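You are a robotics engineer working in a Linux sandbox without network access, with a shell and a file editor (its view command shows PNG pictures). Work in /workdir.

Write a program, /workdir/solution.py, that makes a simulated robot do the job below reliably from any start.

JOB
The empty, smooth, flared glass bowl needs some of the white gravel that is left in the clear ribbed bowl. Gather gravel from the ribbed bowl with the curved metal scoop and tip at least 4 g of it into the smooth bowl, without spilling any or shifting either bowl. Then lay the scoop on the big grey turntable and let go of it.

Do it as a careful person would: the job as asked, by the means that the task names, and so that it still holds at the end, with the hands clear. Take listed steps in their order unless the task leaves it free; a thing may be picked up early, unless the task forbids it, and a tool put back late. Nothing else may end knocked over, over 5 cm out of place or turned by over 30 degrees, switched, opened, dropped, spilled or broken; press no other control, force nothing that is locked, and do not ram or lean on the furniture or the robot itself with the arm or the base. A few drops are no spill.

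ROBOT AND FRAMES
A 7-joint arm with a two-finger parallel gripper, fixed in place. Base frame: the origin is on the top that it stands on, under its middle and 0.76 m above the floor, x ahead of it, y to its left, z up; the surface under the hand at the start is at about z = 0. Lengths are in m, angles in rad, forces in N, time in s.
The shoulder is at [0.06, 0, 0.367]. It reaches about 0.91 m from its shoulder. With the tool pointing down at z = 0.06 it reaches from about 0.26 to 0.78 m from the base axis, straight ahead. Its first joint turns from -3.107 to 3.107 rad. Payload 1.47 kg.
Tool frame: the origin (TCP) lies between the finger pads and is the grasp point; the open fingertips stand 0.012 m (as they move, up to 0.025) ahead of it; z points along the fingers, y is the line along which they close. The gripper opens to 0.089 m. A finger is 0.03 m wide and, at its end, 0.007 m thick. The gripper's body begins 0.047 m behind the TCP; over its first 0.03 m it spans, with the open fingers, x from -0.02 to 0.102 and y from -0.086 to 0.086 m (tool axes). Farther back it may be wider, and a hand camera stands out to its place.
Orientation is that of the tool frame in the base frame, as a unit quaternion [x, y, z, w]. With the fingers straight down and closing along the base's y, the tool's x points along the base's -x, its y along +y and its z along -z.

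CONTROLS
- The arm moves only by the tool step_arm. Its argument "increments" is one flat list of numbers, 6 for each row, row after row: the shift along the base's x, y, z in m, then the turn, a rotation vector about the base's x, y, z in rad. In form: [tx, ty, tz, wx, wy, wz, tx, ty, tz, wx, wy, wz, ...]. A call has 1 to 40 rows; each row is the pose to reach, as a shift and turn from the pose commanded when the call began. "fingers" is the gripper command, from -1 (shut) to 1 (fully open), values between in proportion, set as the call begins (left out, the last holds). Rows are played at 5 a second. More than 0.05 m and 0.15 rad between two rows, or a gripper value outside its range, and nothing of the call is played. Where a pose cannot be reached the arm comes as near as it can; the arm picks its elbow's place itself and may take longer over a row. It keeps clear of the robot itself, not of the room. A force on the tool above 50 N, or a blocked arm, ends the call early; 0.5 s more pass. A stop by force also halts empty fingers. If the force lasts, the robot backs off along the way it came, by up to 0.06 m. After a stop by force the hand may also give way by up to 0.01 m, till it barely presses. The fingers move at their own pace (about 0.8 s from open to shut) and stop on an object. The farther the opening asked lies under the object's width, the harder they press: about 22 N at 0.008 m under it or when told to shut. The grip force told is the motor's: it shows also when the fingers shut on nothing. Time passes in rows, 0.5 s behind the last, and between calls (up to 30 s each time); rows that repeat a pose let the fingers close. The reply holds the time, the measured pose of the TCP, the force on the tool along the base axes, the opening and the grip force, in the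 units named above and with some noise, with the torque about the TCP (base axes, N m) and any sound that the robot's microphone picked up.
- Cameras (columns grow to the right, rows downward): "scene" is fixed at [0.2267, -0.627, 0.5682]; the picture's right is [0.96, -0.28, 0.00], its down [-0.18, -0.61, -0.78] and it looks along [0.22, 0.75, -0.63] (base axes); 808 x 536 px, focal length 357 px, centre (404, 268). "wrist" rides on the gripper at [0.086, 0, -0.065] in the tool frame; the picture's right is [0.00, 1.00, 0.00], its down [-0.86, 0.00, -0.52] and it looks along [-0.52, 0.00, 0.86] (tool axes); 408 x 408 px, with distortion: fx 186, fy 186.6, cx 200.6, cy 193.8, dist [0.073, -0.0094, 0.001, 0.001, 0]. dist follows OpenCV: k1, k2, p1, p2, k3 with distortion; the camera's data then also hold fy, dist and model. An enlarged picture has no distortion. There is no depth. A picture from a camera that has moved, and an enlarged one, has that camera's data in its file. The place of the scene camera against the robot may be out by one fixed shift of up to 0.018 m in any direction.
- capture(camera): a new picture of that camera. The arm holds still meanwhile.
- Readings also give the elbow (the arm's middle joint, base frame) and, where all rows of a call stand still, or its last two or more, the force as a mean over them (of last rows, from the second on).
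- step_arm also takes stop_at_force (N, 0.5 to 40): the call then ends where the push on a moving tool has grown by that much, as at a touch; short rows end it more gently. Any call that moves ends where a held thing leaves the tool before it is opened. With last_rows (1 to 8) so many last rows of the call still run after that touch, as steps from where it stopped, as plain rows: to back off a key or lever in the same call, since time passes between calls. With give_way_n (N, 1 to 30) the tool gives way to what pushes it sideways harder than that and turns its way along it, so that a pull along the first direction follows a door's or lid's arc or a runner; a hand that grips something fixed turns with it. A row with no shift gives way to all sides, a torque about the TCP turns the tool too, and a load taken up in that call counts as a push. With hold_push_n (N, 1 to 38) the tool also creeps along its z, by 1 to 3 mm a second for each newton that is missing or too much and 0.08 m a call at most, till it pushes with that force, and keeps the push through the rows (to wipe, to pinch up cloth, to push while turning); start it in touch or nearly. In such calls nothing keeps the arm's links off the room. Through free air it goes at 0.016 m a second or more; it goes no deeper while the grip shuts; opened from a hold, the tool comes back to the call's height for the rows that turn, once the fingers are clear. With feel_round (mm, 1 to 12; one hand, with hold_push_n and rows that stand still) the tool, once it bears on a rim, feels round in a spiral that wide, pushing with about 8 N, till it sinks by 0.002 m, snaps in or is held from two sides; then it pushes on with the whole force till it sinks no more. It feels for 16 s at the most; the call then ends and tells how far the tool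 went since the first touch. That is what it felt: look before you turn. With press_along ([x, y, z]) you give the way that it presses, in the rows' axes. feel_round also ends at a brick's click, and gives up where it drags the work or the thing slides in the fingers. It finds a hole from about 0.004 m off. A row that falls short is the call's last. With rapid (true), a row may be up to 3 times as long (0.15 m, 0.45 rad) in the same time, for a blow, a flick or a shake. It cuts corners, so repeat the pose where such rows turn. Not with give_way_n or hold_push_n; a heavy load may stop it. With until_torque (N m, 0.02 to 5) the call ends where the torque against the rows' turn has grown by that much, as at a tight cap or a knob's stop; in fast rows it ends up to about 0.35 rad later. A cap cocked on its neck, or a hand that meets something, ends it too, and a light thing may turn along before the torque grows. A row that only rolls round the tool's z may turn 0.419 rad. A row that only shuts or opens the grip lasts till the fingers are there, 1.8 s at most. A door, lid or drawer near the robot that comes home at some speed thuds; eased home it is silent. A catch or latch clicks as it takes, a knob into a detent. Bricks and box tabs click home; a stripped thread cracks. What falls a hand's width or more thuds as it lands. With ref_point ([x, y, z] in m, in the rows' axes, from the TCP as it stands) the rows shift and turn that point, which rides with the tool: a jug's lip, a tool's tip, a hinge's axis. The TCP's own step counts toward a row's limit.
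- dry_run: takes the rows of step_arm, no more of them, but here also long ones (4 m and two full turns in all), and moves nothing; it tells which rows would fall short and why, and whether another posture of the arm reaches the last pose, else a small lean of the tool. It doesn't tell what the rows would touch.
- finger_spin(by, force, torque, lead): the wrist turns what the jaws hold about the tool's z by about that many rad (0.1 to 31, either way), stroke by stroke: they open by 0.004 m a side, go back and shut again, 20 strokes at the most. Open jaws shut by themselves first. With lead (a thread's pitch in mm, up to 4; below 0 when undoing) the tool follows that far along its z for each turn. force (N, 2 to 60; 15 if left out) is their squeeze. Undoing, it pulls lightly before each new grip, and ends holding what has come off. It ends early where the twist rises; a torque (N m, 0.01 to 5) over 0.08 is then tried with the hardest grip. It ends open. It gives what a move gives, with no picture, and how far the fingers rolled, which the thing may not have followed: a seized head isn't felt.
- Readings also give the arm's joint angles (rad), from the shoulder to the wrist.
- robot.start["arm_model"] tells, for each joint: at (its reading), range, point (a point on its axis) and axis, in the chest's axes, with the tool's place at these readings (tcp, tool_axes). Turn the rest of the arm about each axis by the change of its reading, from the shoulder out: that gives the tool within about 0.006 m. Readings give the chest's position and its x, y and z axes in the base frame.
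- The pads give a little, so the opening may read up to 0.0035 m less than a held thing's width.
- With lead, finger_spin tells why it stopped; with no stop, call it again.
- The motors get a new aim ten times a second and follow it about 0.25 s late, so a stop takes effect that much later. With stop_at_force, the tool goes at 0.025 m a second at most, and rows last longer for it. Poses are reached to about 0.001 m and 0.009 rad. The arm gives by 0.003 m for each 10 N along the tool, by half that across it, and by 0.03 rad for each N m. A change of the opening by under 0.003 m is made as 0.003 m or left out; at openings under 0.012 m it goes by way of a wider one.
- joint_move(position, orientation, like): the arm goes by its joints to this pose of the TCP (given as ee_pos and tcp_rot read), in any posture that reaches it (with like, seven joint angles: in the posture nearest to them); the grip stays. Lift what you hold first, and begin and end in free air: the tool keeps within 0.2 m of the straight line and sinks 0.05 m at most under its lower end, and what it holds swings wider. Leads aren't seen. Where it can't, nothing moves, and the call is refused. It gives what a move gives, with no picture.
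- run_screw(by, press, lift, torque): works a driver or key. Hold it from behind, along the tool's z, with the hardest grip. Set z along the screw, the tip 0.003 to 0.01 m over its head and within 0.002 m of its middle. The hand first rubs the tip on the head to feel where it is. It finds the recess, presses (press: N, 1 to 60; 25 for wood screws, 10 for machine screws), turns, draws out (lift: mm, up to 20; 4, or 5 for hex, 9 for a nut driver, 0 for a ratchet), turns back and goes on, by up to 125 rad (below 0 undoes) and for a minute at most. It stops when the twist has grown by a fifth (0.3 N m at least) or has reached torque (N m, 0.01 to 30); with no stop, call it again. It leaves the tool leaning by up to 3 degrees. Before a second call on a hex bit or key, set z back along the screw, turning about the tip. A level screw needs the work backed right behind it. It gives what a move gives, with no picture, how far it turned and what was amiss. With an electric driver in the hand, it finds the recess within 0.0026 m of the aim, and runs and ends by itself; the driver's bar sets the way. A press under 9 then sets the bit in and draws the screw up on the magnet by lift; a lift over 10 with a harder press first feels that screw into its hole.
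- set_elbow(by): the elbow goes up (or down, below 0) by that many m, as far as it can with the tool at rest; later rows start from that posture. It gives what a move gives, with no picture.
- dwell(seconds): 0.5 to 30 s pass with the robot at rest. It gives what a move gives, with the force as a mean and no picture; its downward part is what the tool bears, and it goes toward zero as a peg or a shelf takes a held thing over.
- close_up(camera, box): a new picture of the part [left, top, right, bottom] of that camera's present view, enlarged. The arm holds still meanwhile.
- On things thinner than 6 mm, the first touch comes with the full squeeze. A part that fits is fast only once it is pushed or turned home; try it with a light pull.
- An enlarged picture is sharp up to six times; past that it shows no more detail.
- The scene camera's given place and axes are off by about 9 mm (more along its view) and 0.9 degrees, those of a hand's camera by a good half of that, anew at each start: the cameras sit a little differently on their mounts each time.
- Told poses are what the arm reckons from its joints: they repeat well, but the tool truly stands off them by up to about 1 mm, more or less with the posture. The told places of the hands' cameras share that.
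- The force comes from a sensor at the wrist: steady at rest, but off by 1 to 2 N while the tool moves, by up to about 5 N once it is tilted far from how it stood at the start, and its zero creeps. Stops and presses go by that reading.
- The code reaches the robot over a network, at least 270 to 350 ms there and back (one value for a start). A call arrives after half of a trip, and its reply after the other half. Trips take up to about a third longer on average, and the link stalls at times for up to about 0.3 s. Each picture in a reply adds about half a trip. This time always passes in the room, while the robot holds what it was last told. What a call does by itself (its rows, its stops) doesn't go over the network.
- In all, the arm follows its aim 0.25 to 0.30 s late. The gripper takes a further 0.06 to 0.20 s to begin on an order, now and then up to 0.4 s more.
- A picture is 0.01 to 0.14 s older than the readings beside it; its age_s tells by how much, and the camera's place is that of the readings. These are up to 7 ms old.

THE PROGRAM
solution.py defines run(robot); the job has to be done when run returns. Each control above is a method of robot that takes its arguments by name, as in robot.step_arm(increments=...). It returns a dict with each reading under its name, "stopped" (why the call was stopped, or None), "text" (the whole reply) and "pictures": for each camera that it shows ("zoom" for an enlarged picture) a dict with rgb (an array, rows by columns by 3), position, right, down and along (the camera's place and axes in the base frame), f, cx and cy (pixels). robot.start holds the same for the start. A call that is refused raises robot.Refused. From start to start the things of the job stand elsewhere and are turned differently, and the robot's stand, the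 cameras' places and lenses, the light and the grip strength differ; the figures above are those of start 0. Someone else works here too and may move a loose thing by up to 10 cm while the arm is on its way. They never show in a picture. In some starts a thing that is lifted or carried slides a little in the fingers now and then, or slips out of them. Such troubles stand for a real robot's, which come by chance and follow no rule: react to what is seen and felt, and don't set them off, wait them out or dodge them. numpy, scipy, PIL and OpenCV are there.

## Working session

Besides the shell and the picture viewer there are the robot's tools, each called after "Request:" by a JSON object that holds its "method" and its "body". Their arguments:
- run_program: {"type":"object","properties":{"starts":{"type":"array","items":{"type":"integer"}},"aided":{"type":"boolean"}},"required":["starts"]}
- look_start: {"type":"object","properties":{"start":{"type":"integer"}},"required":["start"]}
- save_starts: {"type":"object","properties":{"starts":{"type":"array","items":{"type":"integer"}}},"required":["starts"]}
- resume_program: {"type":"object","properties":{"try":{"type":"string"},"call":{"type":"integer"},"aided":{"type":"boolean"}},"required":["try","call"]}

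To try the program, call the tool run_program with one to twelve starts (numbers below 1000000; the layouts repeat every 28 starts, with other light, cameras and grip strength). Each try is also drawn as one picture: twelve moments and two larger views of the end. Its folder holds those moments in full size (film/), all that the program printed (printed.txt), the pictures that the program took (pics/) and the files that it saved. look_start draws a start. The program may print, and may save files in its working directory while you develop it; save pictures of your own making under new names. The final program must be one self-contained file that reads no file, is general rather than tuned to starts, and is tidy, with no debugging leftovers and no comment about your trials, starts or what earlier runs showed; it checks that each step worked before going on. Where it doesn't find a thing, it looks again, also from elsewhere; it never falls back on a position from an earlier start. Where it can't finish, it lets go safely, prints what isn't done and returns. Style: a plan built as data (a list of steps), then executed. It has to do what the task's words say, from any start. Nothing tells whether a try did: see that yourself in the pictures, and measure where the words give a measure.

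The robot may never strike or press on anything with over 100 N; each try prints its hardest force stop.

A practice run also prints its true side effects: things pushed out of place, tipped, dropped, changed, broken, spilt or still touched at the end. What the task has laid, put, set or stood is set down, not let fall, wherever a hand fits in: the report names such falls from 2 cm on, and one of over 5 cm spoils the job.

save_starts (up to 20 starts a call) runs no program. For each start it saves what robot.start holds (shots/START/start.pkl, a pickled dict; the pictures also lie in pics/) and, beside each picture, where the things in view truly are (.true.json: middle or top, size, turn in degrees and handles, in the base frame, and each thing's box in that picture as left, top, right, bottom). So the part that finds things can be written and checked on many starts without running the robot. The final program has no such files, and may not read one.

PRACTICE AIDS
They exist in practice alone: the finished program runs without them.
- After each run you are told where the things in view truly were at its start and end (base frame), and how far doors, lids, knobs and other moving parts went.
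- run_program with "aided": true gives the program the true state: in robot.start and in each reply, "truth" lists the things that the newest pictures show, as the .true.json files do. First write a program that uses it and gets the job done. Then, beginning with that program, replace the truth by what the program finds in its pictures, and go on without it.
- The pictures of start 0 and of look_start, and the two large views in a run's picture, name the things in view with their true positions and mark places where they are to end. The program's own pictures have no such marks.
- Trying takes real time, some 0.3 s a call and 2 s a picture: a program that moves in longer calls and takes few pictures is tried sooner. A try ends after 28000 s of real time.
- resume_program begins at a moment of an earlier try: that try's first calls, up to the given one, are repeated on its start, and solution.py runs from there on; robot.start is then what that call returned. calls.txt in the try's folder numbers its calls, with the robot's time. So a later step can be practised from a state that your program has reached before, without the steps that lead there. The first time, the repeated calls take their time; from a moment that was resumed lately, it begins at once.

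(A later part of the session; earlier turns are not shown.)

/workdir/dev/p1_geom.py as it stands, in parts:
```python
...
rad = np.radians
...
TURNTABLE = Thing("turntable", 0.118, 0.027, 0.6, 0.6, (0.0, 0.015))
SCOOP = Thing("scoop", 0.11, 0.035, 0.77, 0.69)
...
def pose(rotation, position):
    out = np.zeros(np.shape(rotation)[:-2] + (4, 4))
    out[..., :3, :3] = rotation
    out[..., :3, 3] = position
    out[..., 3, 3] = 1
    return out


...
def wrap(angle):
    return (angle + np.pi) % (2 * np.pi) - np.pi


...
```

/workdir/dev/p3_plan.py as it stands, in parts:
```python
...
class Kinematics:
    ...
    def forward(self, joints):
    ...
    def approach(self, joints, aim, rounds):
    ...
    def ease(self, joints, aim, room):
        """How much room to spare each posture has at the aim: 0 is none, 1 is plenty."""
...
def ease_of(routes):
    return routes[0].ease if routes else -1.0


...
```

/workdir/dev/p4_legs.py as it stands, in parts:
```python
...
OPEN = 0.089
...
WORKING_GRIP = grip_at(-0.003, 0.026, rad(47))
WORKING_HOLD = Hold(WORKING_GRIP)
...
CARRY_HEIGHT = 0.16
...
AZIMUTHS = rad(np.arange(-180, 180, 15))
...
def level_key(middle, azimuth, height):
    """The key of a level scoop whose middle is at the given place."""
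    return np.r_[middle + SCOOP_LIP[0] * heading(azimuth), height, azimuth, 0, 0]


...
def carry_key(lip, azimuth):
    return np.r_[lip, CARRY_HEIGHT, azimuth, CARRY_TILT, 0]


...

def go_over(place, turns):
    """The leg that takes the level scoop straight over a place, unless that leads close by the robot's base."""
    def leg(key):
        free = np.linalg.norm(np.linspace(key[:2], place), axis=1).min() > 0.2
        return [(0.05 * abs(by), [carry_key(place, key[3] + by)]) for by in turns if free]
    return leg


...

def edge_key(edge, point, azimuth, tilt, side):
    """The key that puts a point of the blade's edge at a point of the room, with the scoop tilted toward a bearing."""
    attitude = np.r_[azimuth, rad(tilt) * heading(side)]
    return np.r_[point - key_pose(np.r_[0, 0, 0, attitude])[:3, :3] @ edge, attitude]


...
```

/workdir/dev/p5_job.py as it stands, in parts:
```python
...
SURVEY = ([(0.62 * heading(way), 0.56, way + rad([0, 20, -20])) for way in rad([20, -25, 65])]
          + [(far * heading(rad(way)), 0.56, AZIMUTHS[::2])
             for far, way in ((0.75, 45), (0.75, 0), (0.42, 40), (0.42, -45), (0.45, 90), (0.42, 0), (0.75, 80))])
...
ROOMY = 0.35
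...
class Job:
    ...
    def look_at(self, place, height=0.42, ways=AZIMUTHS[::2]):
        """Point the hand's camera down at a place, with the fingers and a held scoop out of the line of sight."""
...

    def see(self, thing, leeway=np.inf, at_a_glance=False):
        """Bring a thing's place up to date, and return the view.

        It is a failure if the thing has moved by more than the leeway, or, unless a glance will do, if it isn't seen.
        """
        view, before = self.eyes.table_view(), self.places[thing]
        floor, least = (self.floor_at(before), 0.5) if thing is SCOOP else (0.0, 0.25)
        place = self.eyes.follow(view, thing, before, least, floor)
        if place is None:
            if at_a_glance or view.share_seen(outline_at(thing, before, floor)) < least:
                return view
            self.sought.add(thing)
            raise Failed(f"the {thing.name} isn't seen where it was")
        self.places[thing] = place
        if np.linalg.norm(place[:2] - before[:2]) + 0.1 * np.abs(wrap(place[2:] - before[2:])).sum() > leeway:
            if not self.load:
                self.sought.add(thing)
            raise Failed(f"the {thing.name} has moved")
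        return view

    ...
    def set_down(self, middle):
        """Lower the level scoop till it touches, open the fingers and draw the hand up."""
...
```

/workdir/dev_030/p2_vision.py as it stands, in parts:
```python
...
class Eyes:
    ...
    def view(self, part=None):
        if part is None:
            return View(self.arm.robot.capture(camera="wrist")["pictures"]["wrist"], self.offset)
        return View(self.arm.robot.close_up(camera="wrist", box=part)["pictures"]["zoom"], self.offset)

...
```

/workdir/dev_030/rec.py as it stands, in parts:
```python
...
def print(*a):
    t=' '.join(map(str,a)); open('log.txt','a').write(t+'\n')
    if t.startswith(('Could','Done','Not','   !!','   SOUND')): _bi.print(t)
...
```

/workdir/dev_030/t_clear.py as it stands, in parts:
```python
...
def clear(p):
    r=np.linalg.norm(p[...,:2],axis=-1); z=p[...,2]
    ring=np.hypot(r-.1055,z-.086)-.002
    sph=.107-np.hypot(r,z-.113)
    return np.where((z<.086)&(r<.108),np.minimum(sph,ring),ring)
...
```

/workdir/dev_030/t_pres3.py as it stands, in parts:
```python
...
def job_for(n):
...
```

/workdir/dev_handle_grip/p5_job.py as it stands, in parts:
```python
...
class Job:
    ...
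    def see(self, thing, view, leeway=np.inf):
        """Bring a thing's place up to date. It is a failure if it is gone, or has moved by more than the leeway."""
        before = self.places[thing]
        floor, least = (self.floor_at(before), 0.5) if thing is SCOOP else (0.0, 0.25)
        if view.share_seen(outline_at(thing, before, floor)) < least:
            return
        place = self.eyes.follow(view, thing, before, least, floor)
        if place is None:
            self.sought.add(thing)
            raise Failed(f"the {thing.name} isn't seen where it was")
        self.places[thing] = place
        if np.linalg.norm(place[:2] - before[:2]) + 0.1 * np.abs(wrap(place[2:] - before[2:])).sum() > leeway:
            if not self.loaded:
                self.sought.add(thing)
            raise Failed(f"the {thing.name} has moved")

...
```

```bash
cd /workdir/dev; cat p2_vision.py
```

```text
# ---------------------------------------------------------------- pictures

WRIST_CAMERA = np.array([0.086, 0, -0.065])
WRIST_MOUNT = pose(turn(1, rad(-31.14)) @ turn(2, rad(90)), WRIST_CAMERA)


def edge_field(grey, smooth, faint):
    """Edge directions as doubled angles, so that both sides of a line agree; edges below faint count less."""
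    grey = cv2.GaussianBlur(grey, (0, 0), 0.7)
    gx, gy = (cv2.Sobel(grey, cv2.CV_32F, dx, 1 - dx, scale=1 / 8) for dx in (1, 0))
    tensor = cv2.GaussianBlur(np.dstack([gx * gx - gy * gy, 2 * gx * gy, gx * gx + gy * gy]), (0, 0), smooth)
    return tensor[..., :2] / (tensor[..., 2:] + faint ** 2)


def doubled_normals(tangents):
    x, y = tangents[..., 0], tangents[..., 1]
    return np.stack([y * y - x * x, -2 * x * y], -1) / (x * x + y * y + 1e-18)[..., None]


def sample(image, pixels):
    pixels = pixels.astype(np.float32) - 0.5
    return cv2.remap(image, pixels[..., 0], pixels[..., 1], cv2.INTER_LINEAR)


def pieces(corners, step):
    """A line through the corners, cut into short pieces: an array of their two ends."""
    corners = np.asarray(corners, float)
    along = np.r_[0, np.cumsum(np.linalg.norm(np.diff(corners, axis=0), axis=1))]
    cuts = np.linspace(0, along[-1], max(1, round(along[-1] / step)) + 1)
    points = np.stack([np.interp(cuts, along, corners[:, i]) for i in range(3)], 1)
    return np.stack([points[:-1], points[1:]], 1)


def box(xs, ys, zs):
    return np.array([[x, y, z] for x in xs for y in ys for z in zs])


def mirrored(outline):
    return np.concatenate([outline, outline[:, ::-1] * [1, -1, 1]])


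def climb(score, first, spread, rounds=7, tries=250):
    """The best numbers near the first ones, by drawing ever closer round the best so far."""
    random = np.random.default_rng(0)
    best, shape = np.array(first, float), np.diag(np.square(spread))
    for _ in range(rounds):
        trials = np.vstack([best, random.multivariate_normal(best, shape, tries, method="eigh")])
        ranked = trials[np.argsort(-score(trials))[:tries // 10]]
        best = ranked[0]
        shape = 0.15 * shape + 0.85 * (ranked - best).T @ (ranked - best) / len(ranked)
    return best


class View:
    """A picture with its camera, whose place is put right by an offset along the camera's own axes."""

    def __init__(self, picture, offset=(0, 0, 0)):
        self.rgb = np.asarray(picture["rgb"])
        self.axes = np.array([picture["right"], picture["down"], picture["along"]])
        self.position = picture["position"] + np.asarray(offset) @ self.axes
        self.tool = pose(self.axes.T, picture["position"]) @ np.linalg.inv(WRIST_MOUNT)
        self.focal = np.array([picture["f"], picture.get("fy", picture["f"])])
        self.zoom = self.focal[0] / 186
        self.centre = np.array([picture["cx"], picture["cy"]])
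        self.lens = picture.get("dist", np.zeros(5))
        self.grey = np.log(self.rgb.mean(2, dtype=np.float32) + 20)
        self.clear = np.ones(self.grey.shape, np.float32)

    def pixels(self, points):
        local = (points - self.position) @ self.axes.T
        x, y = (np.clip(local[..., i] / np.maximum(local[..., 2], 1e-3), -1.6, 1.6) for i in (0, 1))
        k1, k2, p1, p2, k3 = self.lens
        r = x * x + y * y
        grow = 1 + r * (k1 + r * (k2 + r * k3))
        bent = [x * grow + 2 * p1 * x * y + p2 * (r + 2 * x * x), y * grow + p1 * (r + 2 * y * y) + 2 * p2 * x * y]
        return np.stack(bent, -1) * self.focal + self.centre

    def pixel_size(self, point):
        return max((point - self.position) @ self.axes[2], 0.05) / self.focal[0]

    def hide(self, points):
        """Leave out the part of the picture that a solid with these corners covers."""
        hull = cv2.convexHull(np.round(self.pixels(points)).astype(np.int32))
        cv2.fillConvexPoly(self.clear, hull, 0)
        cv2.polylines(self.clear, [hull], True, 0, int(round(self.focal[0] / 25)))

    def hide_hand(self, gap):
        tip = 0.025 - 0.013 * (gap / OPEN) ** 2
        for side in (-1, 1):
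            for ys, zs in (((0, 0.011), (tip - 0.04, tip)), ((-0.004, 0.04), (-0.06, tip - 0.04))):
                self.hide(carry_points(self.tool, box((-0.015, 0.015), side * (gap / 2 + np.array(ys)), zs)))
        self.hide(carry_points(self.tool, box((-0.02, 0.027), (-0.09, 0.09), (-0.08, -0.046))))

    def flat(self, image, middle, height, reach, step):
        """The image as seen straight down on a level plane: columns go with x and rows with y."""
        ticks = np.arange(-int(reach / step), int(reach / step) + 1) * step
        x, y = np.meshgrid(middle[0] + ticks, middle[1] + ticks)
        return sample(image, self.pixels(np.dstack([x, y, np.full_like(x, height)])))

    def agreement(self, field, outlines, least=0.6):
        """How well the edges follow each outline, from 0 to 1; less if under the least share of it is in sight."""
        ends = self.pixels(outlines)
        middles = ends.mean(-2)
        seen = sample(self.clear, middles)
        match = (sample(field, middles) * doubled_normals(ends[..., 1, :] - ends[..., 0, :])).sum(-1)
        return (match * seen).sum(-1) / np.maximum(seen.sum(-1), least * seen.shape[-1])

    def share_seen(self, outline):
        return sample(self.clear, self.pixels(outline.mean(-2)[None])).mean()

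    def search(self, outline, azimuths, middle, reach, least, count):
        """The best few places (x, y, azimuth) within reach for a nearly level outline."""
        height, size = outline[..., 2].mean(), np.linalg.norm(outline[..., :2], axis=-1).max()
        step = max(self.pixel_size(np.r_[middle, height]), 0.001)
        clear = self.flat(self.clear, middle, height, reach + size, step)
        field = edge_field(self.flat(self.grey, middle, height, reach + size, step), 0.003 / step, 0.006)
        clear = cv2.erode(clear, np.ones((7, 7)))
        thin = max(1, int(0.0035 / step))
        first = len(clear) // 2 % thin
        layers = np.dstack([field * clear[..., None], clear])[first::thin, first::thin]
        step, half, best, way = step * thin, int(size / (step * thin)) + 2, -1.0, 0.0
        for azimuth in azimuths:
            turned = (outline @ turn(2, azimuth).T)[..., :2]
            column, row = np.round(turned.mean(1) / step).astype(int).T + half
            stamp = np.zeros((2 * half + 1, 2 * half + 1, 3), np.float32)
            np.add.at(stamp, (row, column), np.c_[doubled_normals(turned[:, 1] - turned[:, 0]), np.ones(len(row))])
            a, b, seen = (cv2.filter2D(layers[..., i], -1, stamp[..., i], borderType=cv2.BORDER_CONSTANT) for i in range(3))
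            score = (a + b) / np.maximum(seen, least * len(outline))
            best, way = np.maximum(best, score), np.where(score > best, azimuth, way)
        row, column = np.nonzero(best == cv2.dilate(best, np.ones((7, 7))))
        shifts = (np.c_[column, row] - len(best) // 2) * step
        order = [i for i in np.argsort(-best[row, column]) if np.linalg.norm(shifts[i]) <= reach]
        return [np.r_[middle + shifts[i], way[row[i], column[i]]] for i in order[:count]]

    def settle(self, outlines_of, first, spread, least, doubt=lambda trials: 0):
        """The numbers near the first ones whose outline lies best on the edges, and its agreement."""
        best = first
        for smooth, faint, share in ((2.5 * np.sqrt(self.zoom), 0.012, 1.0), (0.9, 0.03, 0.35)):
            field = edge_field(self.grey, smooth, faint)
            best = climb(lambda trials: self.agreement(field, outlines_of(trials), least) - doubt(trials),
                         best, share * np.array(spread))
        return best, self.agreement(edge_field(self.grey, 1.3, 0.005), outlines_of(best[None]), least)[0]


def camera_offset(picture):
    """How far the hand's camera sits from its told place, from the outlines of the open fingers."""
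    corners = np.array([[0.015, 0.007, 0], [0.015, 0.007, 0.012], [0.015, 0, 0.012], [-0.015, 0, 0.012], [-0.015, 0, -0.022]])
    finger = pieces(corners + [0, 0.0457, 0], 0.002)
    view = View(picture)
    outline = carry_points(view.tool, mirrored(finger))
    shade = np.clip(view.grey, np.log(55), np.log(150))

    def contrast(offsets, width):
        ends = view.pixels(outline - (offsets @ view.axes)[:, None, None])
        along = ends[..., 1, :] - ends[..., 0, :]
        out = along[..., ::-1] * [-1, 1] / np.linalg.norm(along, axis=-1, keepdims=True) * width
        soft = cv2.GaussianBlur(shade, (0, 0), 0.7 * width)
        return (sample(soft, ends.mean(-2) + out) - sample(soft, ends.mean(-2) - out)).mean(-1)

    offset = climb(partial(contrast, width=4), np.zeros(3), [0.005, 0.005, 0.007])
    return climb(partial(contrast, width=1.3), offset, [0.0015, 0.0015, 0.002])


# ---------------------------------------------------------------- finding things

# Edges of the scoop about its handle's axis: the rim of the blade, and the sides of the handle.
# The crosswise edges are cut finer, so that they weigh as much as the lengthwise ones and mere stripes don't agree.
BLADE_EDGES = mirrored(np.concatenate([
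    pieces([[-0.0202, 0, 0.008], [-0.0202, 0.0353, 0.008]], 0.003),
    pieces([[-0.0202, 0.0353, 0.008], [0.03, 0.037, 0.0103], [0.06, 0.0373, 0.0066], [0.08, 0.0363, -0.0007]], 0.007),
    pieces([[0.08, 0.0363, -0.0007], [0.094, 0.031, -0.0074], [0.1075, 0.012, -0.014], [0.1107, 0, -0.018]], 0.004)]))
HANDLE_EDGES = mirrored(np.concatenate([
    pieces([[-0.027, 0.007, 0], [-0.05, 0.007, 0], [-0.08, 0.0098, 0], [-0.1, 0.0095, 0]], 0.007),
    pieces([[-0.1, 0.0095, 0], [-0.1065, 0.007, 0], [-0.1095, 0, 0]], 0.004)]))
BLADE_FLOOR = np.array([[-0.0202, 0.03, -0.012], [-0.0202, 0, -0.025], [-0.0202, -0.03, -0.012]])
LIP_FROM_AXIS = pose(np.eye(3), SCOOP_LIP - [0, 0, HANDLE_HEIGHT])
BLADE_GAP = 0.0735
BLADE_BOX = [40, 55, 360, 375]


def rolled(angle):
    return pose(turn(0, angle), np.zeros(3))


def edges_of(thing, floor, trials):
    """The edges of a thing that rests at (x, y, azimuth, roll) on a top of this height."""
    if thing is SCOOP:
        axis = pose(turn(2, trials[:, 2]), np.c_[trials[:, :2], np.full(len(trials), floor + HANDLE_HEIGHT)])[:, None]
        return np.concatenate([carry_points(axis @ rolled(trials[:, None, 3]), BLADE_EDGES),
                               carry_points(axis, HANDLE_EDGES)], 1)
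    ring = np.c_[thing.radius * heading(np.linspace(0, 2 * np.pi, 73)), np.full(73, thing.height)]
    return np.stack([ring[:-1], ring[1:]], 1) + np.c_[trials[:, :2], np.zeros(len(trials))][:, None, None]


def outline_at(thing, place, floor=0.0):
    return edges_of(thing, floor, np.pad(place, (0, 4 - len(place)))[None])[0]


def colourless(view, place, floor):
    """Whether the picture shows grey, white or bare metal round a place, as it does on all things of the job."""
    rgb = view.flat(view.rgb, place, floor + 0.03, 0.025, 0.002).astype(float)
    return np.median(np.ptp(rgb, axis=2) / (rgb.max(2) + 20)) < 0.2


def locate(view, thing, middle, reach, least, floor=0.0):
    """Likely places of a thing, each with its agreement, the best first. The scoop's place includes its azimuth."""
    if thing is SCOOP:
        azimuths, spread, numbers = rad(np.arange(0, 360, 6)), [0.007, 0.007, 0.06, 0.12], 3
    else:
        azimuths, spread, numbers = [0.0], [0.003, 0.003], 2
    rough = view.search(outline_at(thing, np.zeros(2), floor), azimuths, middle, reach, least, count=5)
    found = [view.settle(partial(edges_of, thing, floor), np.r_[first, 0][:len(spread)], spread, least) for first in rough]
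    apart = []
    for place, agreement in sorted(found, key=lambda one: -one[1]):
        if colourless(view, place, floor) and all(np.linalg.norm(place[:2] - other[:2]) > 0.03 for other, _ in apart):
            apart.append((place[:numbers], agreement))
    return apart


def graininess(view, place):
    """How grainy the middle of a round thing looks; not a number if it is out of sight."""
    grey, clear = (view.flat(image, place, 0.03, 0.06, 0.002) for image in (view.grey, view.clear))
    clear = cv2.erode(clear, np.ones((9, 9))) > 0.99
    grain = np.abs(cv2.GaussianBlur(grey, (0, 0), 0.6) - cv2.GaussianBlur(grey, (0, 0), 2.5))
    return np.median(grain[clear]) if clear.mean() > 0.25 else np.nan


def grain_fits(view, thing, place):
    return not thing.grain or thing.grain[0] <= graininess(view, place) < thing.grain[1]


def axis_in_tool(trials):
    """The handle's axis in the tool frame, for a scoop that has slid by (ahead, left, droop, yaw, roll) in the grip.

    The blade rolls about its lower rim, so that its axis rises as it rolls.
    """
    rise = 0.026 * np.maximum(np.abs(np.sin(trials[:, 4])) - 0.16, 0)
    slide = pose(turn(2, trials[:, 3]) @ turn(1, trials[:, 2]), np.c_[trials[:, :2], rise])
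    return np.linalg.inv(LIP_FROM_AXIS @ WORKING_GRIP) @ slide @ rolled(trials[:, 4])


def find_slide(view, before, gap):
    """How the scoop has slid in the working grip, and the agreement. The farther it rolls, the narrower the gap."""
    roll = np.arccos(1 - np.clip((BLADE_GAP - gap) / 0.047, 0.01, 1))

    def edges(trials):
        return carry_points((view.tool @ axis_in_tool(trials))[:, None], BLADE_EDGES)

    def doubt(trials):
        odd = np.c_[trials[:, :4] - before[:4], np.abs(trials[:, 4]) - roll] / [0.004, 0.003, rad(4), rad(3), rad(6)]
        return 0.03 * np.square(odd).sum(1)

    return max((view.settle(edges, np.r_[before[:4], side * roll], [0.003, 0.002, 0.04, 0.02, 0.07], 0.6, doubt)
                for side in (-1, 1)), key=lambda one: one[1])


def find_pebbles(view, middle, reach, least):
    """Where round patches of a pebble's size and warm tint show, on the plane through the middle that faces the camera."""
    step, ring = 0.0004, np.arange(-16, 17)
    sight = (middle - view.position) / np.linalg.norm(middle - view.position)
    across = np.cross(view.axes[1], sight) / np.linalg.norm(np.cross(view.axes[1], sight))
    ticks = np.arange(-reach, reach, step)
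    points = middle + ticks[None, :, None] * across + ticks[:, None, None] * np.cross(sight, across)
    pixels = view.pixels(points)
    field = edge_field(sample(view.grey, pixels), 1.0, 0.008) * cv2.erode(sample(view.clear, pixels), np.ones((7, 7)))[..., None]
    x, y = np.meshgrid(ring, ring)
    weight = np.exp(-0.5 * (np.hypot(x, y) - PEBBLE_RADIUS / step) ** 2)
    stamp = doubled_normals(np.dstack([-y, x])) * (weight / weight.sum())[..., None]
    colour = np.log(sample(view.rgb, pixels) + np.float32(10))
    warmth = cv2.GaussianBlur(colour[..., 0] - colour[..., 2], (0, 0), 4)
    score = sum(cv2.filter2D(field[..., i], -1, stamp[..., i]) for i in (0, 1))
    score += 5 * np.clip(warmth - np.percentile(warmth, 30), 0, 0.06)
    peaks = score == cv2.dilate(score, cv2.getStructuringElement(cv2.MORPH_ELLIPSE, (29, 29)))
    return points[peaks & (score > least)]


class Eyes:
    """What the hand's camera tells from where it is."""

    def __init__(self, arm):
        self.arm = arm
        pictures = arm.robot.start["pictures"]
        self.scene_camera = np.array(pictures["scene"]["position"])
        self.size = np.array(np.shape(pictures["wrist"]["rgb"])[1::-1])
        self.offset = camera_offset(pictures["wrist"])
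        self.slide = np.zeros(5)

    def view(self, part=None):
        if part is None:
            return View(self.arm.robot.capture(camera="wrist")["pictures"]["wrist"], self.offset)
        return View(self.arm.robot.close_up(camera="wrist", box=part)["pictures"]["zoom"], self.offset)

    def axis(self, view):
        return view.tool @ axis_in_tool(self.slide[None])[0]

    def watch_blade(self, view):
        """Measure how the scoop sits in the working hold, and tell whether its blade was seen there."""
        slide, agreement = find_slide(view, self.slide, self.arm.reading["finger_gap"])
        if agreement > 0.45:
            self.slide = slide
        return agreement > 0.45

    def table_view(self, part=None):
        """A new picture, or an enlarged part of it, with the hand and a held scoop left out."""
        view = self.view(part)
        if self.arm.holding:
            if part is None:
                self.watch_blade(view)
            for points in (np.vstack([BLADE_EDGES[:, 0], BLADE_FLOOR]), HANDLE_EDGES[:, 0]):
                view.hide(carry_points(self.axis(view), points))
        view.hide_hand(self.arm.reading["finger_gap"])
        return view

    def close_view(self, view, middle, reach):
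        """An enlarged picture of what a view shows round a point."""
        pixels = view.pixels(middle + np.c_[reach * heading(AZIMUTHS), np.zeros(len(AZIMUTHS))])
        half = int(np.clip(np.ptp(pixels, axis=0).max() / 2, 34, self.size.min() / 2))
        centre = np.clip((pixels.min(0) + pixels.max(0)) / 2, half, self.size - half).astype(int)
        return self.table_view(np.r_[centre - half, centre + half].tolist())

    def identify(self, view, thing, floor_at):
        """A thing's likeliest place anywhere in a view, and its agreement with an enlarged picture of that place."""
        least = 0.5 if self.arm.holding else 0.75
        best = (None, 0.0)
        for guess, agreement in locate(view, thing, view.position[:2], 0.6, least)[:3]:
            if best[1] < thing.sure and agreement > 0.75 * thing.sure and grain_fits(view, thing, guess):
                floor = floor_at(guess) if thing is SCOOP else 0.0
                close = self.close_view(view, np.r_[guess[:2], floor + thing.height], thing.radius + 0.035)
                found = [one for one in locate(close, thing, guess[:2], 0.04, least, floor) if grain_fits(close, thing, one[0])]
                best = max([best, *found], key=lambda one: one[1])
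        return best

    def follow(self, view, thing, before, least, floor):
        """The place of a thing near where it was, of which a part may be hidden; None if it isn't seen."""
        found = [(agreement + 0.2 * (np.linalg.norm(place[:2] - before[:2]) < 0.018), place)
                 for place, agreement in locate(view, thing, before[:2], 0.13, least, floor)]
        belief, place = max(found, key=lambda one: one[0], default=(0, None))
        return place if belief > thing.near else None

    def count_load(self):
        """How many pebbles show within the rim of the held scoop."""
        view = self.view(BLADE_BOX)
        self.watch_blade(view)
        rim = cv2.convexHull(view.pixels(carry_points(self.axis(view), BLADE_EDGES[:, 0])).astype(np.float32))
        pebbles = find_pebbles(view, carry_points(self.axis(view), np.array([[0.085, 0, -0.015]]))[0], 0.06, 0.68)
        return sum(cv2.pointPolygonTest(rim, pixel.tolist(), False) > 0 for pixel in view.pixels(pebbles))

    def count_pebbles(self, view, bowl):
        """How many pebbles show on the floor of the smooth bowl."""
        middle = np.r_[bowl, 0.012]
        pebbles = find_pebbles(self.close_view(view, middle, 0.065), middle, 0.06, 0.58)
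        return int((np.linalg.norm(pebbles - middle, axis=1) < 0.043).sum())
```

```bash
cd /workdir/dev; cat rec.py lg.sh lib.py t_pres3.py; ls; ls /workdir /workdir/shots | head -80
```

```text
# ---- development recorder
import pickle as _pk, time as _tm, builtins as _bi
def print(*a):
    t=' '.join(map(str,a)); open('log.txt','a').write(t+'\n')
    if t.startswith(('Could','Done','Not','   !!','   SOUND')): _bi.print(t)
_NAMES={RIBBED:'ribbed bowl',FLARED:'flared bowl',TURNTABLE:'turntable',SCOOP:'metal scoop'}
class _Proxy:
    def __init__(s,r):
        s.r=r; s.start=r.start; s.Refused=r.Refused; s.n=0; s.known={}; s.tag='start'; s.job=None; s.t=0; s.keep(r.start)
    def keep(s,r):
        for t in r.get('truth') or []:
            o=s.known.get(t['name']); s.known[t['name']]=t
            if o and t['name'] in('ribbed bowl','flared bowl','turntable'):
                d=np.linalg.norm(np.subtract(o.get('centre',o.get('top')),t.get('centre',t.get('top'))))
                if d>.004: print('   !! %s moved %d mm at t=%s'%(t['name'],d*1e3,r.get('time_s')))
        if r.get('pictures'):
            s.n+=1; d={k:v for k,v in r.items() if k!='truth'}; d['known']=dict(s.known); d['tag']=s.tag
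            if s.job: d.update(gap=s.job.arm.reading['finger_gap'],holding=bool(s.job.arm.holding),slide=s.job.eyes.slide,offset=s.job.eyes.offset,places={t.name:p for t,p in s.job.places.items()})
            _pk.dump(d,open(f'{s.n:03d}_{s.tag}.pkl','wb'))
        if r.get('stopped'): print('   stop:',str(r['stopped'])[11:50],r.get('contact_force'),'z',r['ee_pos'][2],'scoopz',s.known.get('metal scoop',{}).get('centre',[0]*3)[2],'t',r.get('time_s'))
        if any(w in r.get('text','') for w in('thud','sound','heard','clatter')) and s.tag!='start': print('   SOUND',[l[:150] for l in r['text'].split('\n') if any(w in l for w in('thud','sound','heard','clatter'))])
        s.t=r.get('time_s',s.t); return r
    def __getattr__(s,k):
        f=getattr(s.r,k); return lambda **kw: s.keep(f(**kw))
    def true(s,th):
        t=s.known.get(_NAMES[th])
        if not t: return None
        if th is SCOOP: az=wrap(rad(t['yaw'])+np.pi); return np.r_[np.array(t['handles'][0][:2])+0.0655*heading(az),az]
        return np.array(t.get('centre',t.get('top'))[:2])
_P=[None]
def _err(th,p):
    t=_P[0].true(th)
    return '%s'%np.round(p,3) if t is None else '%d'%(np.linalg.norm(p[:2]-t[:2])*1e3)+('/%d'%np.degrees(wrap(p[2]-t[2])) if th is SCOOP else '')
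_locate=locate
def locate(view,thing,middle,reach,least,floor=0.0):
    F=_locate(view,thing,middle,reach,least,floor)
    print('      #%d %s r%.2f'%(_P[0].n,thing.name[:6],reach),' '.join('[%s a%.2f v%.2f%s]'%(_err(thing,p),a,view.share_seen(outline_at(thing,p,floor)),' g%.3f'%graininess(view,p) if thing.grain else '') for p,a in F[:3]))
    return F
_find_slide=find_slide
def find_slide(view,before,gap):
    s,a=_find_slide(view,before,gap); print('      #%d slide'%_P[0].n,(s*[1e3,1e3,57.3,57.3,57.3]).round(1),'a%.2f'%a,'gap',_P[0].job.arm.reading['finger_gap']); return s,a
def _spy(cls,name):
    f=getattr(cls,name)
    def g(*a,**k):
        r=f(*a,**k); print('      %s ->'%name,r); return r
    setattr(cls,name,g)
_spy(Eyes,'count_load'); _spy(Eyes,'count_pebbles')
_init=Job.__init__
def _i(self,robot): _init(self,robot); robot.job=self
Job.__init__=_i
_close=Arm.close
def _c(self,hold):
    try: _close(self,hold)
    finally: print('      close',[i for i,h in enumerate(TURNING_HOLDS) if h is hold],self.reading['finger_gap'])
Arm.close=_c
_begin=Job.begin
def _b(self,routes):
    r=_begin(self,routes)
    if _P[0].tag in('gather','tip','layscoop','takescoop'): print('      route ease %.2f'%r.ease,[np.degrees(l[min(2,len(l)-1),3:]).round().tolist() for l in r.legs])
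    return r
Job.begin=_b
def _wrapstep(st):
    def act(job):
        _P[0].tag=st.action.__name__.replace('_',''); print('%s t=%s'%(_P[0].tag,_P[0].t)); st.action(job)
    return Step(st.aim,act,st.needed)
PLAN=[_wrapstep(s) for s in PLAN]; GIVING_UP=[_wrapstep(s) for s in GIVING_UP]
_run=run
def run(robot):
    _P[0]=_Proxy(robot); _run(_P[0]); print('end t=',_P[0].t)
#!/bin/bash
# compact log: skip the survey's details
for r in "$@"; do echo "== $r"; awk '/^findthings/{s=1;print;next} /^[a-z]/{s=0} !s' runs/$r/log.txt | sed -E 's/^ +//; s/\] \[[^]]*\] \[[^]]*\]$/]/' | tr '\n' '|' | sed 's/|\([a-z]* t=\)/\n\1/g'; echo; done
import sys; sys.path.insert(0,'dev'); from data import *
exec(''.join(open(f'dev/{n}.py').read() for n in ('p1_geom','p3_plan','p4_legs','p2_vision','p5_job')))
NAMES={RIBBED:'ribbed bowl',FLARED:'flared bowl',TURNTABLE:'turntable',SCOOP:'metal scoop'}
def tr(d,th):
    t=d['known'].get(NAMES[th])
    if not t: return None
    if th is SCOOP: az=rad(t['yaw'])+np.pi; return np.r_[np.array(t['handles'][0][:2])+.0655*heading(az),az]
    return np.array(t.get('centre',t.get('top'))[:2])
def rec(run,n):
    f=glob.glob(f'runs/{run}/{n:03d}_*.pkl')[0]; d=pickle.load(open(f,'rb')); d['file']=f; d['pic']=d['pictures'].get('zoom') or d['pictures'].get('wrist'); return d
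def view(d):
    v=View(d['pic'],d['offset']); v.hide_hand(d['gap'])
    if d['holding']:
        ax=v.tool@axis_in_tool(d['slide'][None])[0]
        for p in (np.vstack([BLADE_EDGES[:,0],BLADE_FLOOR]),HANDLE_EDGES[:,0]): v.hide(carry_points(ax,p))
    return v
def masked(v):
    im=v.rgb.copy(); im[v.clear<.5]=im[v.clear<.5]//2+np.array([110,0,0],np.uint8); return im
import sys,time,json; sys.path.insert(0,'dev'); from lib import *
class R: pass
def job_for(n):
    st=pickle.load(open(f'shots/{n}/start.pkl','rb')); r=R(); r.start=st
    j=Job.__new__(Job); j.arm=Arm(r); j.kinematics=j.arm.kinematics; j.eyes=R(); j.eyes.scene_camera=np.array(st['pictures']['scene']['position']); j.eyes.slide=np.zeros(5)
    known={}
    for f in glob.glob(f'shots/{n}/pics/*.true.json'):
        T=json.load(open(f)); T=T if isinstance(T,list) else T.get('things',T)
        for t in T: known[t['name']]=t
    j.places={th:tr({'known':known},th) for th in THINGS}; j.short_strokes=0
    return j
if __name__=='__main__':
  rng=np.random.default_rng(int(sys.argv[1]))
  for n in map(int,sys.argv[2:]):
    j=job_for(n)
    if any(v is None for v in j.places.values()): print(n,'missing'); continue
    if int(sys.argv[1]):
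        for _ in range(50):
            s=j.places[SCOOP]+np.r_[rng.uniform(.04,.1)*heading(rng.uniform(0,7)),rng.normal()*.2]
            if j.room.gap_on_table(carry_points(key_pose(level_key(s[:2],s[2],0)),SCOOP_CORNERS)).min()>0: j.places[SCOOP]=s; break
    s=j.places[SCOOP]; t=time.time(); e0=max([r.ease for r in j.taking_routes()],default=0); out='%d scoop %s %d ease %.2f'%(n,s[:2].round(2),np.degrees(wrap(s[2])),e0)
    if e0<=.35:
        legs=[down_and_up(0,0.006),slide_along(better_rests(j.kinematics,j.room,s[:2],s[2]))]
        ways=[(route.worth-0.06*i,i,route) for i,hold in enumerate(TURNING_HOLDS) for route in j.routes(hold.grip,legs,[j.scoop_key(HOVER)])[:1]]
        if ways:
            _,i,route=max(ways); j.places[SCOOP]=s2=scoop_place(route.legs[1][-1]); out+=' hold %d e%.2f -> %s %d ease %.2f'%(i,route.ease,s2[:2].round(2),np.degrees(wrap(s2[2])),max([r.ease for r in j.taking_routes()],default=0))
        else: out+=' NO WAY'
    print(out,'%.1fs'%(time.time()-t),flush=True)
base.py
build.sh
data.py
dbg.py
drv.py
dry.py
e1.py
e10.py
e2.py
e3.py
e4.py
e5.py
e6.py
e7.py
e8.py
e9.py
eyes_truth.py
fake.py
fit_scoop.py
kin.py
lg.sh
lib.py
mont.py
only_survey.py
ortho.py
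p1_geom.py
p2_old.py
p2_vision.py
p3_plan.py
p4_legs.py
p5_job.py
p5_old.py
rec.py
solution_018.py
t_blade.py
t_cal.py
t_clear.py
t_far.py
t_find.py
t_kin.py
t_legs.py
t_loc.py
t_loc2.py
t_peb.py
t_peb2.py
t_pres.py
t_pres2.py
t_pres3.py
t_reach.py
t_reach2.py
t_slide.py
t_stroke.py
t_turn.py
x_slide.py
/workdir:
__pycache__
dev
dev_030
dev_handle_grip
lay.py
pics
runs
shots
solution.py
start0

/workdir/shots:
0
1
11
12
13
14
15
16
17
18
19
2
20
21
22
23
24
25
26
27
3
4
5
6
7
9
```

```bash
cd /workdir/dev; cat fake.py | head -80; cat dry.py | head -40; diff ../dev_030/p5_job.py p5_job.py | head -300
```

```text
import pickle,json,sys
def start(s):
    d=pickle.load(open(f'shots/{s}/start.pkl','rb')); t={}
    for c in ('wrist','scene'):
        for x in json.load(open(f'shots/{s}/pics/000_{c}.true.json'))['things']: t[x['name']]=x
    d['truth']=list(t.values()); return d
import sys,time; sys.path.insert(0,'dev'); import fake,runpy
class R: start=fake.start(int(sys.argv[1]))
t=time.time()
try: runpy.run_path('solution.py')['run'](R())
except AttributeError as e: print(e,time.time()-t)
5c5
< SLOW, STEADY, BRISK = (0.007, 0.045), (0.016, 0.065), (0.03, 0.12)
---
> SLOW, GENTLE, STEADY, BRISK, FAST = (0.007, 0.045), (0.013, 0.07), (0.016, 0.065), (0.03, 0.12), (0.042, 0.135)
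55c55
<         aims = pose_steps(self.tool, key_pose(keys[0]) @ grip, *pace) + key_steps(keys, grip, *pace)
---
>         aims = pose_steps(self.tool, key_pose(keys[0]) @ grip, *np.ravel(pace)[:2]) + key_steps(keys, grip, pace)
109c109,110
< CARRY_TURNS = np.arange(-120, 121, 20)
---
> CARRY_TURNS = rad(np.arange(-120, 121, 20))
> ROOMY = 0.35
180a182
>         best = []
183,184c185,186
<             routes = self.routes(np.linalg.inv(axis @ rolled(-left) @ LIP_FROM_AXIS), legs, starts)
<             if routes:
---
>             best = max(best, self.routes(np.linalg.inv(axis @ rolled(-left) @ LIP_FROM_AXIS), legs, starts), key=ease_of)
>             if ease_of(best) > 0.2:
186c188
<         return routes
---
>         return best
274c276
<         if self.floor_at(scoop) or any(route.ease > 0.35 for route in self.taking_routes()):
---
>         if self.floor_at(scoop) or any(route.ease > ROOMY for route in self.taking_routes()):
292c294,298
<         self.begin(self.taking_routes())
---
>         routes = self.taking_routes()
>         onward = routes
>         for leg in [] if self.served else self.gravel_legs(AZIMUTHS)[:2]:
>             onward = extend_routes(self.kinematics, self.room, onward, leg)
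>         self.begin([route for route in onward if route.ease > ROOMY][:4] + routes)
298c304
<         self.arm.along([with_height(self.scoop_key(0), CARRY_HEIGHT)], WORKING_GRIP, STEADY)
---
>         self.arm.along([with_height(self.scoop_key(0), 0.13)], WORKING_GRIP, STEADY)
302,304c308,322
<     def gravel_routes(self, starts=None):
<         stroke = stroke_through(self.places[RIBBED], deeper=0.004 * min(self.short_strokes, 2))
<         return self.upright_routes([stroke, go_over(self.places[FLARED], CARRY_TURNS), tip_into(self.places[FLARED])], starts)
---
>     def gravel_legs(self, turns):
>         ribbed, flared = self.places[RIBBED], self.places[FLARED]
>         return [go_over(ribbed, turns), stroke_through(ribbed, deeper=0.004 * min(self.short_strokes, 2)),
>                 go_over(flared, CARRY_TURNS), tip_into(flared)]
> 
>     def bring_scoop(self):
>         """Bring the scoop level over the gravel: straight there, or else in a posture that has more room."""
>         routes = self.upright_routes(self.gravel_legs(AZIMUTHS))
>         if ease_of(routes) < ROOMY:
>             starts = [carry_key(self.places[RIBBED], way) for way in AZIMUTHS]
>             routes = max(routes, self.upright_routes(self.gravel_legs([0]), starts), key=ease_of)
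>         route = self.begin(routes)
>         if not np.allclose(*route.legs[0]):
>             self.arm.along(route.legs[0], route.grip, FAST)
>         self.see(RIBBED, leeway=0.025)
308,309d325
<         self.begin(self.gravel_routes([carry_key(self.places[RIBBED], way) for way in AZIMUTHS]))
<         self.see(RIBBED, leeway=0.025)
312,315c328,329
<         route = self.begin(self.gravel_routes())
<         keys, grip = route.legs[0], route.grip
<         self.arm.along(keys[:2], grip, BRISK)
<         self.see(RIBBED, leeway=0.02)
---
>         route = self.begin(self.upright_routes(self.gravel_legs(rad([0, 10, -10]))))
>         keys, grip = route.legs[1], route.grip
317c331,332
<         if not all(self.arm.try_keys(part, grip, SLOW, stop_at_force=7) for part in (keys[1:4], keys[3:5], keys[4:7])):
---
>         self.arm.along(keys[:4], grip, [FAST, BRISK, SLOW])
>         if not self.arm.try_keys(keys[3:5], grip, SLOW, stop_at_force=7):
319,320c334,336
<             keys[6] = np.r_[stuck[:3] + [0, 0, 0.02], keys[6, 3], stuck[4:]]
<         self.arm.along(keys[6:], grip, SLOW)
---
>             keys[4:6, :2] = stuck[:2]
>             keys[4:6, 2] += 0.005
>         self.arm.along(keys[4:], grip, [GENTLE, GENTLE, STEADY, STEADY])
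328,335c344,350
<         route = self.begin(self.upright_routes([go_over(self.places[bowl], CARRY_TURNS), tip_into(self.places[bowl])]))
<         self.arm.along(route.legs[0], route.grip, STEADY)
<         self.see(bowl, leeway=0.025, at_a_glance=True)
<         route = self.begin(self.upright_routes([tip_into(self.places[bowl])]))
<         keys, grip = route.legs[0], route.grip
<         self.arm.along(keys[:3], grip, STEADY)
<         self.see(bowl, leeway=0.015)
<         self.arm.along([*keys[2:5], *[keys[4]] * 4], grip, STEADY)
---
>         before = self.places[bowl]
>         route = self.begin(self.upright_routes([go_over(before, CARRY_TURNS), tip_into(before)]))
>         keys, grip = route.legs[1], route.grip
>         self.arm.along([route.legs[0][0], *keys[:3]], grip, BRISK)
>         self.see(bowl, leeway=0.02)
>         keys[:, :2] += self.places[bowl] - before
>         self.arm.along([*keys[2:5], *[keys[4]] * 3], grip, BRISK)
341c356
<         self.arm.along(keys[4:], grip, BRISK)
---
>         self.arm.along(keys[5:], grip, BRISK)
362c377
<     def set_down(self, middle, ways):
---
>     def set_down(self, middle):
365,367c380,385
<         starts = [level_key(middle, way, floor + 0.11) for way in ways]
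<         key = self.begin(self.routes(WORKING_GRIP, [down_and_up(floor, floor + 0.11)], starts)).legs[0][0]
<         self.arm.along([with_height(key, floor + 0.035)], WORKING_GRIP, STEADY)
---
>         routes = self.routes(WORKING_GRIP, [lower_onto(middle, floor)])
>         if ease_of(routes) < ROOMY:
>             starts = [level_key(middle, way, CARRY_HEIGHT) for way in AZIMUTHS]
>             routes = max(routes, self.routes(WORKING_GRIP, [lower_onto(middle, floor)], starts), key=ease_of)
>         start, over, key, _ = self.begin(routes).legs[0]
>         self.arm.along([start, over, with_height(key, floor + 0.03)], WORKING_GRIP, [FAST, BRISK])
378c396
<         self.set_down(self.places[TURNTABLE], AZIMUTHS)
---
>         self.set_down(self.places[TURNTABLE])
381c399
<         self.set_down(self.places[SCOOP][:2], self.places[SCOOP][2:])
---
>         self.set_down(self.places[SCOOP][:2])
417a436
>     Step("bring the scoop to the ribbed bowl", Job.bring_scoop, lambda job: job.needs_stroke),
```

```bash
cd /workdir/dev && python3 - <<'E'
import re
s=open('p4_legs.py').read()
old=s[s.index('def go_over(place, turns):'):s.index('def edge_key(')]
new='''def clears_base(first, last):
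    return np.linalg.norm(np.linspace(first[:2], last[:2]), axis=1).min() > 0.2


def go_over(place, turns):
    """The leg that takes the level scoop straight over a place, turning it by one of the turns."""
    return lambda key: [(0.05 * abs(by), [carry_key(place, key[3] + by)]) for by in turns if clears_base(key, place)]


def lower_onto(middle, floor, azimuths):
    """The leg that takes the scoop over a place, sets it down level there, and raises the hand."""
    return lambda key: [(0.05 * abs(by), [level_key(middle, key[3] + by, height) for height in (0.135, floor, 0.135)])
                        for by in wrap(azimuths - key[3]) if clears_base(key, middle)]


'''
s=s.replace(old,new); open('p4_legs.py','w').write(s)
s=open('p5_job.py').read()
s=s.replace('''    def set_down(self, middle):''','''    def set_down(self, middle, azimuths):''')
s=s.replace('''        routes = self.routes(WORKING_GRIP, [lower_onto(middle, floor)])
        if ease_of(routes) < ROOMY:
            starts = [level_key(middle, way, CARRY_HEIGHT) for way in AZIMUTHS]
            routes = max(routes, self.routes(WORKING_GRIP, [lower_onto(middle, floor)], starts), key=ease_of)
''','''        legs = [lower_onto(middle, floor, azimuths)]
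        routes = self.routes(WORKING_GRIP, legs)
        if ease_of(routes) < ROOMY:
            starts = [level_key(middle, way, CARRY_HEIGHT) for way in azimuths]
            routes = max(routes, self.routes(WORKING_GRIP, legs, starts), key=ease_of)
''')
s=s.replace("self.set_down(self.places[TURNTABLE])","self.set_down(self.places[TURNTABLE], AZIMUTHS)").replace("self.set_down(self.places[SCOOP][:2])","self.set_down(self.places[SCOOP][:2], self.places[SCOOP][2:])")
s=s.replace('''    def see(self, thing, leeway=np.inf, at_a_glance=False):
        """Bring a thing's place up to date, and return the view.

        It is a failure if the thing has moved by more than the leeway, or, unless a glance will do, if it isn't seen.
        """''','''    def see(self, thing, leeway=np.inf):
        """Bring a thing's place up to date, and return the view.

        It is a failure if the thing has moved by more than the leeway, or isn't seen although its place is in sight.
        """''').replace("if at_a_glance or view.share_seen","if view.share_seen")
open('p5_job.py','w').write(s)
s=open('rec.py').read()
s=s.replace("in('gather','tip','layscoop','takescoop')","in('gather','tip','layscoop','takescoop','bringscoop','putback')")
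open('rec.py','w').write(s)
E
cat > t_sim.py <<'E'
# offline kinematic run of the plan with true places
import sys,time; sys.path.insert(0,'dev'); from t_pres3 import *
class Fake:
    class Refused(Exception): pass
    def __init__(s,j): s.j=j; s.q=j.arm.joints; s.gap=.0887; s.t=0; s.held=0; s.start=j.arm.reading; s.calls=0; s.worst=9
    def out(s,dt):
        s.t+=dt; s.calls+=1
        if s.j.arm.holding is WORKING_HOLD: s.held+=dt
        T=s.j.kinematics.forward(s.q[None])[0][0]
        return {'joint angles':s.q.tolist(),'ee_pos':T[:3,3].tolist(),'tcp_rot':Rotation.from_matrix(T[:3,:3]).as_quat().tolist(),'finger_gap':s.gap,'stopped':None}
    def step_arm(s,increments,fingers=None,stop_at_force=None):
        K=s.j.kinematics; T=K.forward(s.q[None])[0][0]; rows=np.reshape(increments,(-1,6)); prev=np.zeros(6); dt=.8
        for r in rows:
            d=np.linalg.norm(r[:3]-prev[:3]); a=(Rotation.from_rotvec(r[3:])*Rotation.from_rotvec(prev[3:]).inv()).magnitude()
            assert d<=.05 and a<=.15,(d,a)
            aim=pose(Rotation.from_rotvec(r[3:]).as_matrix()@T[:3,:3],T[:3,3]+r[:3])
            s.q=K.approach(s.q[None],aim,4)[0]; prev=r; dt+=max(.2,d/.025) if stop_at_force else .2
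            s.worst=min(s.worst,K.ease(s.q[None],aim,s.j.room)[0])
        if fingers is not None: s.gap=(fingers+1)/2*OPEN if fingers>-1 else s.closed
        return s.out(dt)
    def joint_move(s,position,orientation,like):
        d=np.abs(np.array(like)-s.q).max(); s.q=np.array(like); return s.out(1.2+1.3*d)
def sim(n,roll=0,verbose=False):
    j=job_for(n)
    if any(v is None for v in j.places.values()): print(n,'missing'); return
    f=Fake(j); j.arm.robot=f; j.sought=set(); j.load=0; j.grams_seen=j.grams_added=0.
    def see(th,leeway=0): f.out(1.5)
    j.see=see; j.eyes.view=lambda: None; j.eyes.watch_blade=lambda v: (j.eyes.slide.__setitem__(4,rad(roll)),True)[1]
    cnt=iter([10,0]); j.eyes.count_load=lambda: (f.out(1),next(cnt))[1]
    oc=j.arm.close
    def close(h): f.closed=np.mean(h.gaps); oc(h)
    j.arm.close=close
    j.look_at(SURVEY[0][0],*SURVEY[0][1:]); f.t=0
    ob=j.begin; eases=[]
    def begin(routes):
        c=f.calls; r=ob(routes); eases.append('%.2f%s'%(r.ease,'j%d'%(f.calls-c) if f.calls>c else '')); return r
    j.begin=begin; out='%2d r%3d'%(n,roll); t00=time.time()
    for name in('present_scoop','take_scoop','bring_scoop','gather','tip','lay_scoop'):
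        t=time.time(); t0=f.t; eases.clear(); f.worst=9
        try: getattr(j,name)()
        except Failed as e: out+=' | %s FAILED %s'%(name,e); break
        if eases: out+=' | %s %s w%.2f %.0fs(+%.0f)'%(name[:4],','.join(eases),f.worst,f.t-t0,time.time()-t)
    print(out,'| held %.0f cpu %.0f'%(f.held,time.time()-t00),flush=True)
if __name__=='__main__':
    for n in map(int,sys.argv[2:]): sim(n,int(sys.argv[1]))
E
cd /workdir; export OMP_NUM_THREADS=1 OPENBLAS_NUM_THREADS=1; (python3 dev/t_sim.py 0 0 1 2 3 4 5 6 7 9 11 12 13 14 > /tmp/a.txt 2>&1 & python3 dev/t_sim.py 0 15 16 17 18 19 20 21 22 23 24 25 26 27 > /tmp/b.txt 2>&1; wait); cat /tmp/a.txt /tmp/b.txt
```

```text
 0 r  0 | take 1.10j2 w1.30 16s(+0) | brin 1.00 w1.27 6s(+0) | gath 1.00 w1.27 13s(+0) | tip 1.00 w1.18 13s(+0) | lay_ 0.27j2 w0.21 13s(+1) | held 44 cpu 2
 1 r  0 | take 0.45j3 w0.45 19s(+0) | brin 0.67 w0.47 5s(+0) | gath 0.88 w0.90 13s(+0) | tip 0.92 w0.92 14s(+0) | lay_ 1.00 w1.09 12s(+0) | held 43 cpu 1
 2 r  0 | take 0.99j4 w1.39 20s(+0) | brin 0.96 w0.96 5s(+0) | gath 0.99 w1.01 13s(+0) | tip 1.00 w1.23 13s(+0) | lay_ 1.00 w1.26 12s(+0) | held 43 cpu 1
 3 r  0 | take 1.18j4 w1.50 20s(+0) | brin 1.00 w1.50 5s(+0) | gath 1.00 w1.50 13s(+0) | tip 1.00 w1.13 13s(+0) | lay_ 0.28j3 w0.22 15s(+1) | held 45 cpu 2
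 4 r  0 | take 1.22j3 w1.22 18s(+0) | brin 1.00 w1.35 5s(+0) | gath 1.00 w1.48 13s(+0) | tip 1.00 w1.33 13s(+0) | lay_ 0.91 w0.88 13s(+0) | held 44 cpu 1
 5 r  0 | take 0.93j4 w0.95 21s(+0) | brin 0.93 w1.03 6s(+0) | gath 0.93 w0.94 13s(+0) | tip 1.00 w0.94 13s(+0) | lay_ 1.04j3 w1.00 15s(+1) | held 46 cpu 2
 6 r  0 | pres 1.47j3 w1.48 23s(+2) | take 1.06j1 w1.05 14s(+0) | brin 1.00 w1.50 5s(+0) | gath 1.00 w1.22 13s(+0) | tip 1.00 w1.06 13s(+0) | lay_ 0.86 w0.81 12s(+0) | held 43 cpu 3
 7 r  0 | take 0.80j3 w1.50 19s(+0) | brin 0.80 w0.81 6s(+0) | gath 1.00 w1.07 12s(+0) | tip 1.00 w1.31 12s(+0) | lay_ 0.81 w0.81 12s(+0) | held 42 cpu 1
 9 r  0 | pres 1.49j4 w1.50 25s(+2) | take 1.14j2 w1.13 16s(+0) | brin 1.00 w1.28 5s(+0) | gath 1.00 w1.40 12s(+0) | tip 1.00 w1.24 13s(+0) | lay_ 1.04j3 w1.00 15s(+1) | held 44 cpu 4
11 r  0 | pres 1.02j3 w1.50 22s(+2) | take 1.12j2 w1.11 16s(+0) | brin 0.86j3 w9.00 7s(+1) | gath 0.86 w0.86 13s(+0) | tip 1.00 w1.50 13s(+0) | lay_ 0.86 w0.78 12s(+0) | held 45 cpu 4
12 r  0 | pres 1.26j2 w1.28 21s(+3) | take 0.89j5 w1.13 21s(+0) | brin 0.89 w1.10 4s(+0) | gath 0.82 w0.82 13s(+0) | tip 1.00 w1.04 13s(+0) | lay_ 0.84 w0.81 12s(+0) | held 42 cpu 3
13 r  0 | take 0.53j4 w0.53 21s(+0) | brin 0.60 w0.59 6s(+0) | gath 0.68 w0.68 13s(+0) | tip 0.90 w0.90 12s(+0) | lay_ 1.00 w1.11 12s(+0) | held 43 cpu 1
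14 r  0 | pres 1.49j1 w1.50 20s(+3) | take 0.69j5 w1.14 23s(+0) | brin 0.68 w0.76 6s(+0) | gath 0.67 w0.67 12s(+0) | tip 0.76 w0.67 13s(+0) | lay_ 0.28j3 w0.22 15s(+1) | held 44 cpu 4
15 r  0 | take 1.21j3 w1.24 18s(+0) | brin 0.98 w1.26 4s(+0) | gath 0.98 w1.21 13s(+0) | tip 0.98 w0.98 13s(+0) | lay_ 1.04j3 w1.00 15s(+1) | held 44 cpu 2
16 r  0 | take 0.69j3 w0.81 18s(+0) | brin 0.67 w0.81 5s(+0) | gath 0.83 w0.83 12s(+0) | tip 0.95 w0.95 14s(+0) | lay_ 1.00 w0.97 12s(+0) | held 42 cpu 1
17 r  0 | take 1.04j3 w1.04 18s(+0) | brin 0.08 w1.09 6s(+1) | gath 0.08 w0.07 13s(+0) | tip 1.00 w1.08 13s(+0) | lay_ 0.53 w-0.35 12s(+0) | held 43 cpu 2
18 r  0 | take 0.85j3 w1.04 18s(+0) | brin 0.86 w0.93 5s(+0) | gath 1.00 w1.02 12s(+0) | tip 1.00 w1.26 13s(+0) | lay_ 1.00 w1.00 12s(+0) | held 42 cpu 1
19 r  0 | take 0.79j2 w0.79 16s(+0) | brin 0.95 w0.96 7s(+0) | gath 0.99 w0.99 13s(+0) | tip 0.94 w0.94 13s(+0) | lay_ 0.42j3 w0.37 14s(+1) | held 47 cpu 2
20 r  0 | take 1.15j2 w1.27 16s(+0) | brin 0.80 w1.22 7s(+0) | gath 1.00 w1.16 13s(+0) | tip 0.99 w0.99 14s(+0) | lay_ 1.00 w0.99 12s(+0) | held 45 cpu 1
21 r  0 | pres 1.23j2 w1.23 20s(+2) | take 0.52j2 w0.51 16s(+0) | brin 0.85 w1.29 5s(+0) | gath 0.89 w0.89 13s(+0) | tip 1.00 w1.09 13s(+0) | lay_ 0.41 w0.38 12s(+0) | held 42 cpu 3
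22 r  0 | take 0.96j3 w0.96 18s(+0) | brin 1.00 w1.37 5s(+0) | gath 1.00 w1.26 13s(+0) | tip 1.00 w1.49 13s(+0) | lay_ 0.97 w0.93 13s(+0) | held 43 cpu 1
23 r  0 | take 1.25j3 w1.50 18s(+0) | brin 1.00 w1.24 5s(+0) | gath 1.00 w1.24 13s(+0) | tip 1.00 w1.24 13s(+0) | lay_ 1.04j3 w1.00 15s(+1) | held 46 cpu 2
24 r  0 | take 0.70j3 w1.50 19s(+0) | brin 0.77j5 w9.00 13s(+1) | gath 0.77 w0.76 13s(+0) | tip 1.00 w1.06 13s(+0) | lay_ 1.00 w1.45 13s(+0) | held 51 cpu 1
25 r  0 | take 0.58j3 w0.57 18s(+0) | brin 0.99j3 w9.00 8s(+1) | gath 0.99 w1.07 13s(+0) | tip 1.00 w1.11 13s(+0) | lay_ 0.95 w0.90 12s(+0) | held 46 cpu 2
26 r  0 | pres 1.14j2 w1.14 22s(+2) | take 0.96j2 w0.96 16s(+0) | brin 1.00 w1.50 6s(+0) | gath 1.00 w1.04 13s(+0) | tip 1.00 w1.16 13s(+0) | lay_ 0.56 w0.47 12s(+0) | held 43 cpu 4
27 r  0 | take 0.62j4 w0.66 21s(+0) | brin 0.60 w0.60 6s(+0) | gath 0.78 w0.78 13s(+0) | tip 0.94 w0.87 12s(+0) | lay_ 1.00 w1.50 12s(+0) | held 43 cpu 1
```

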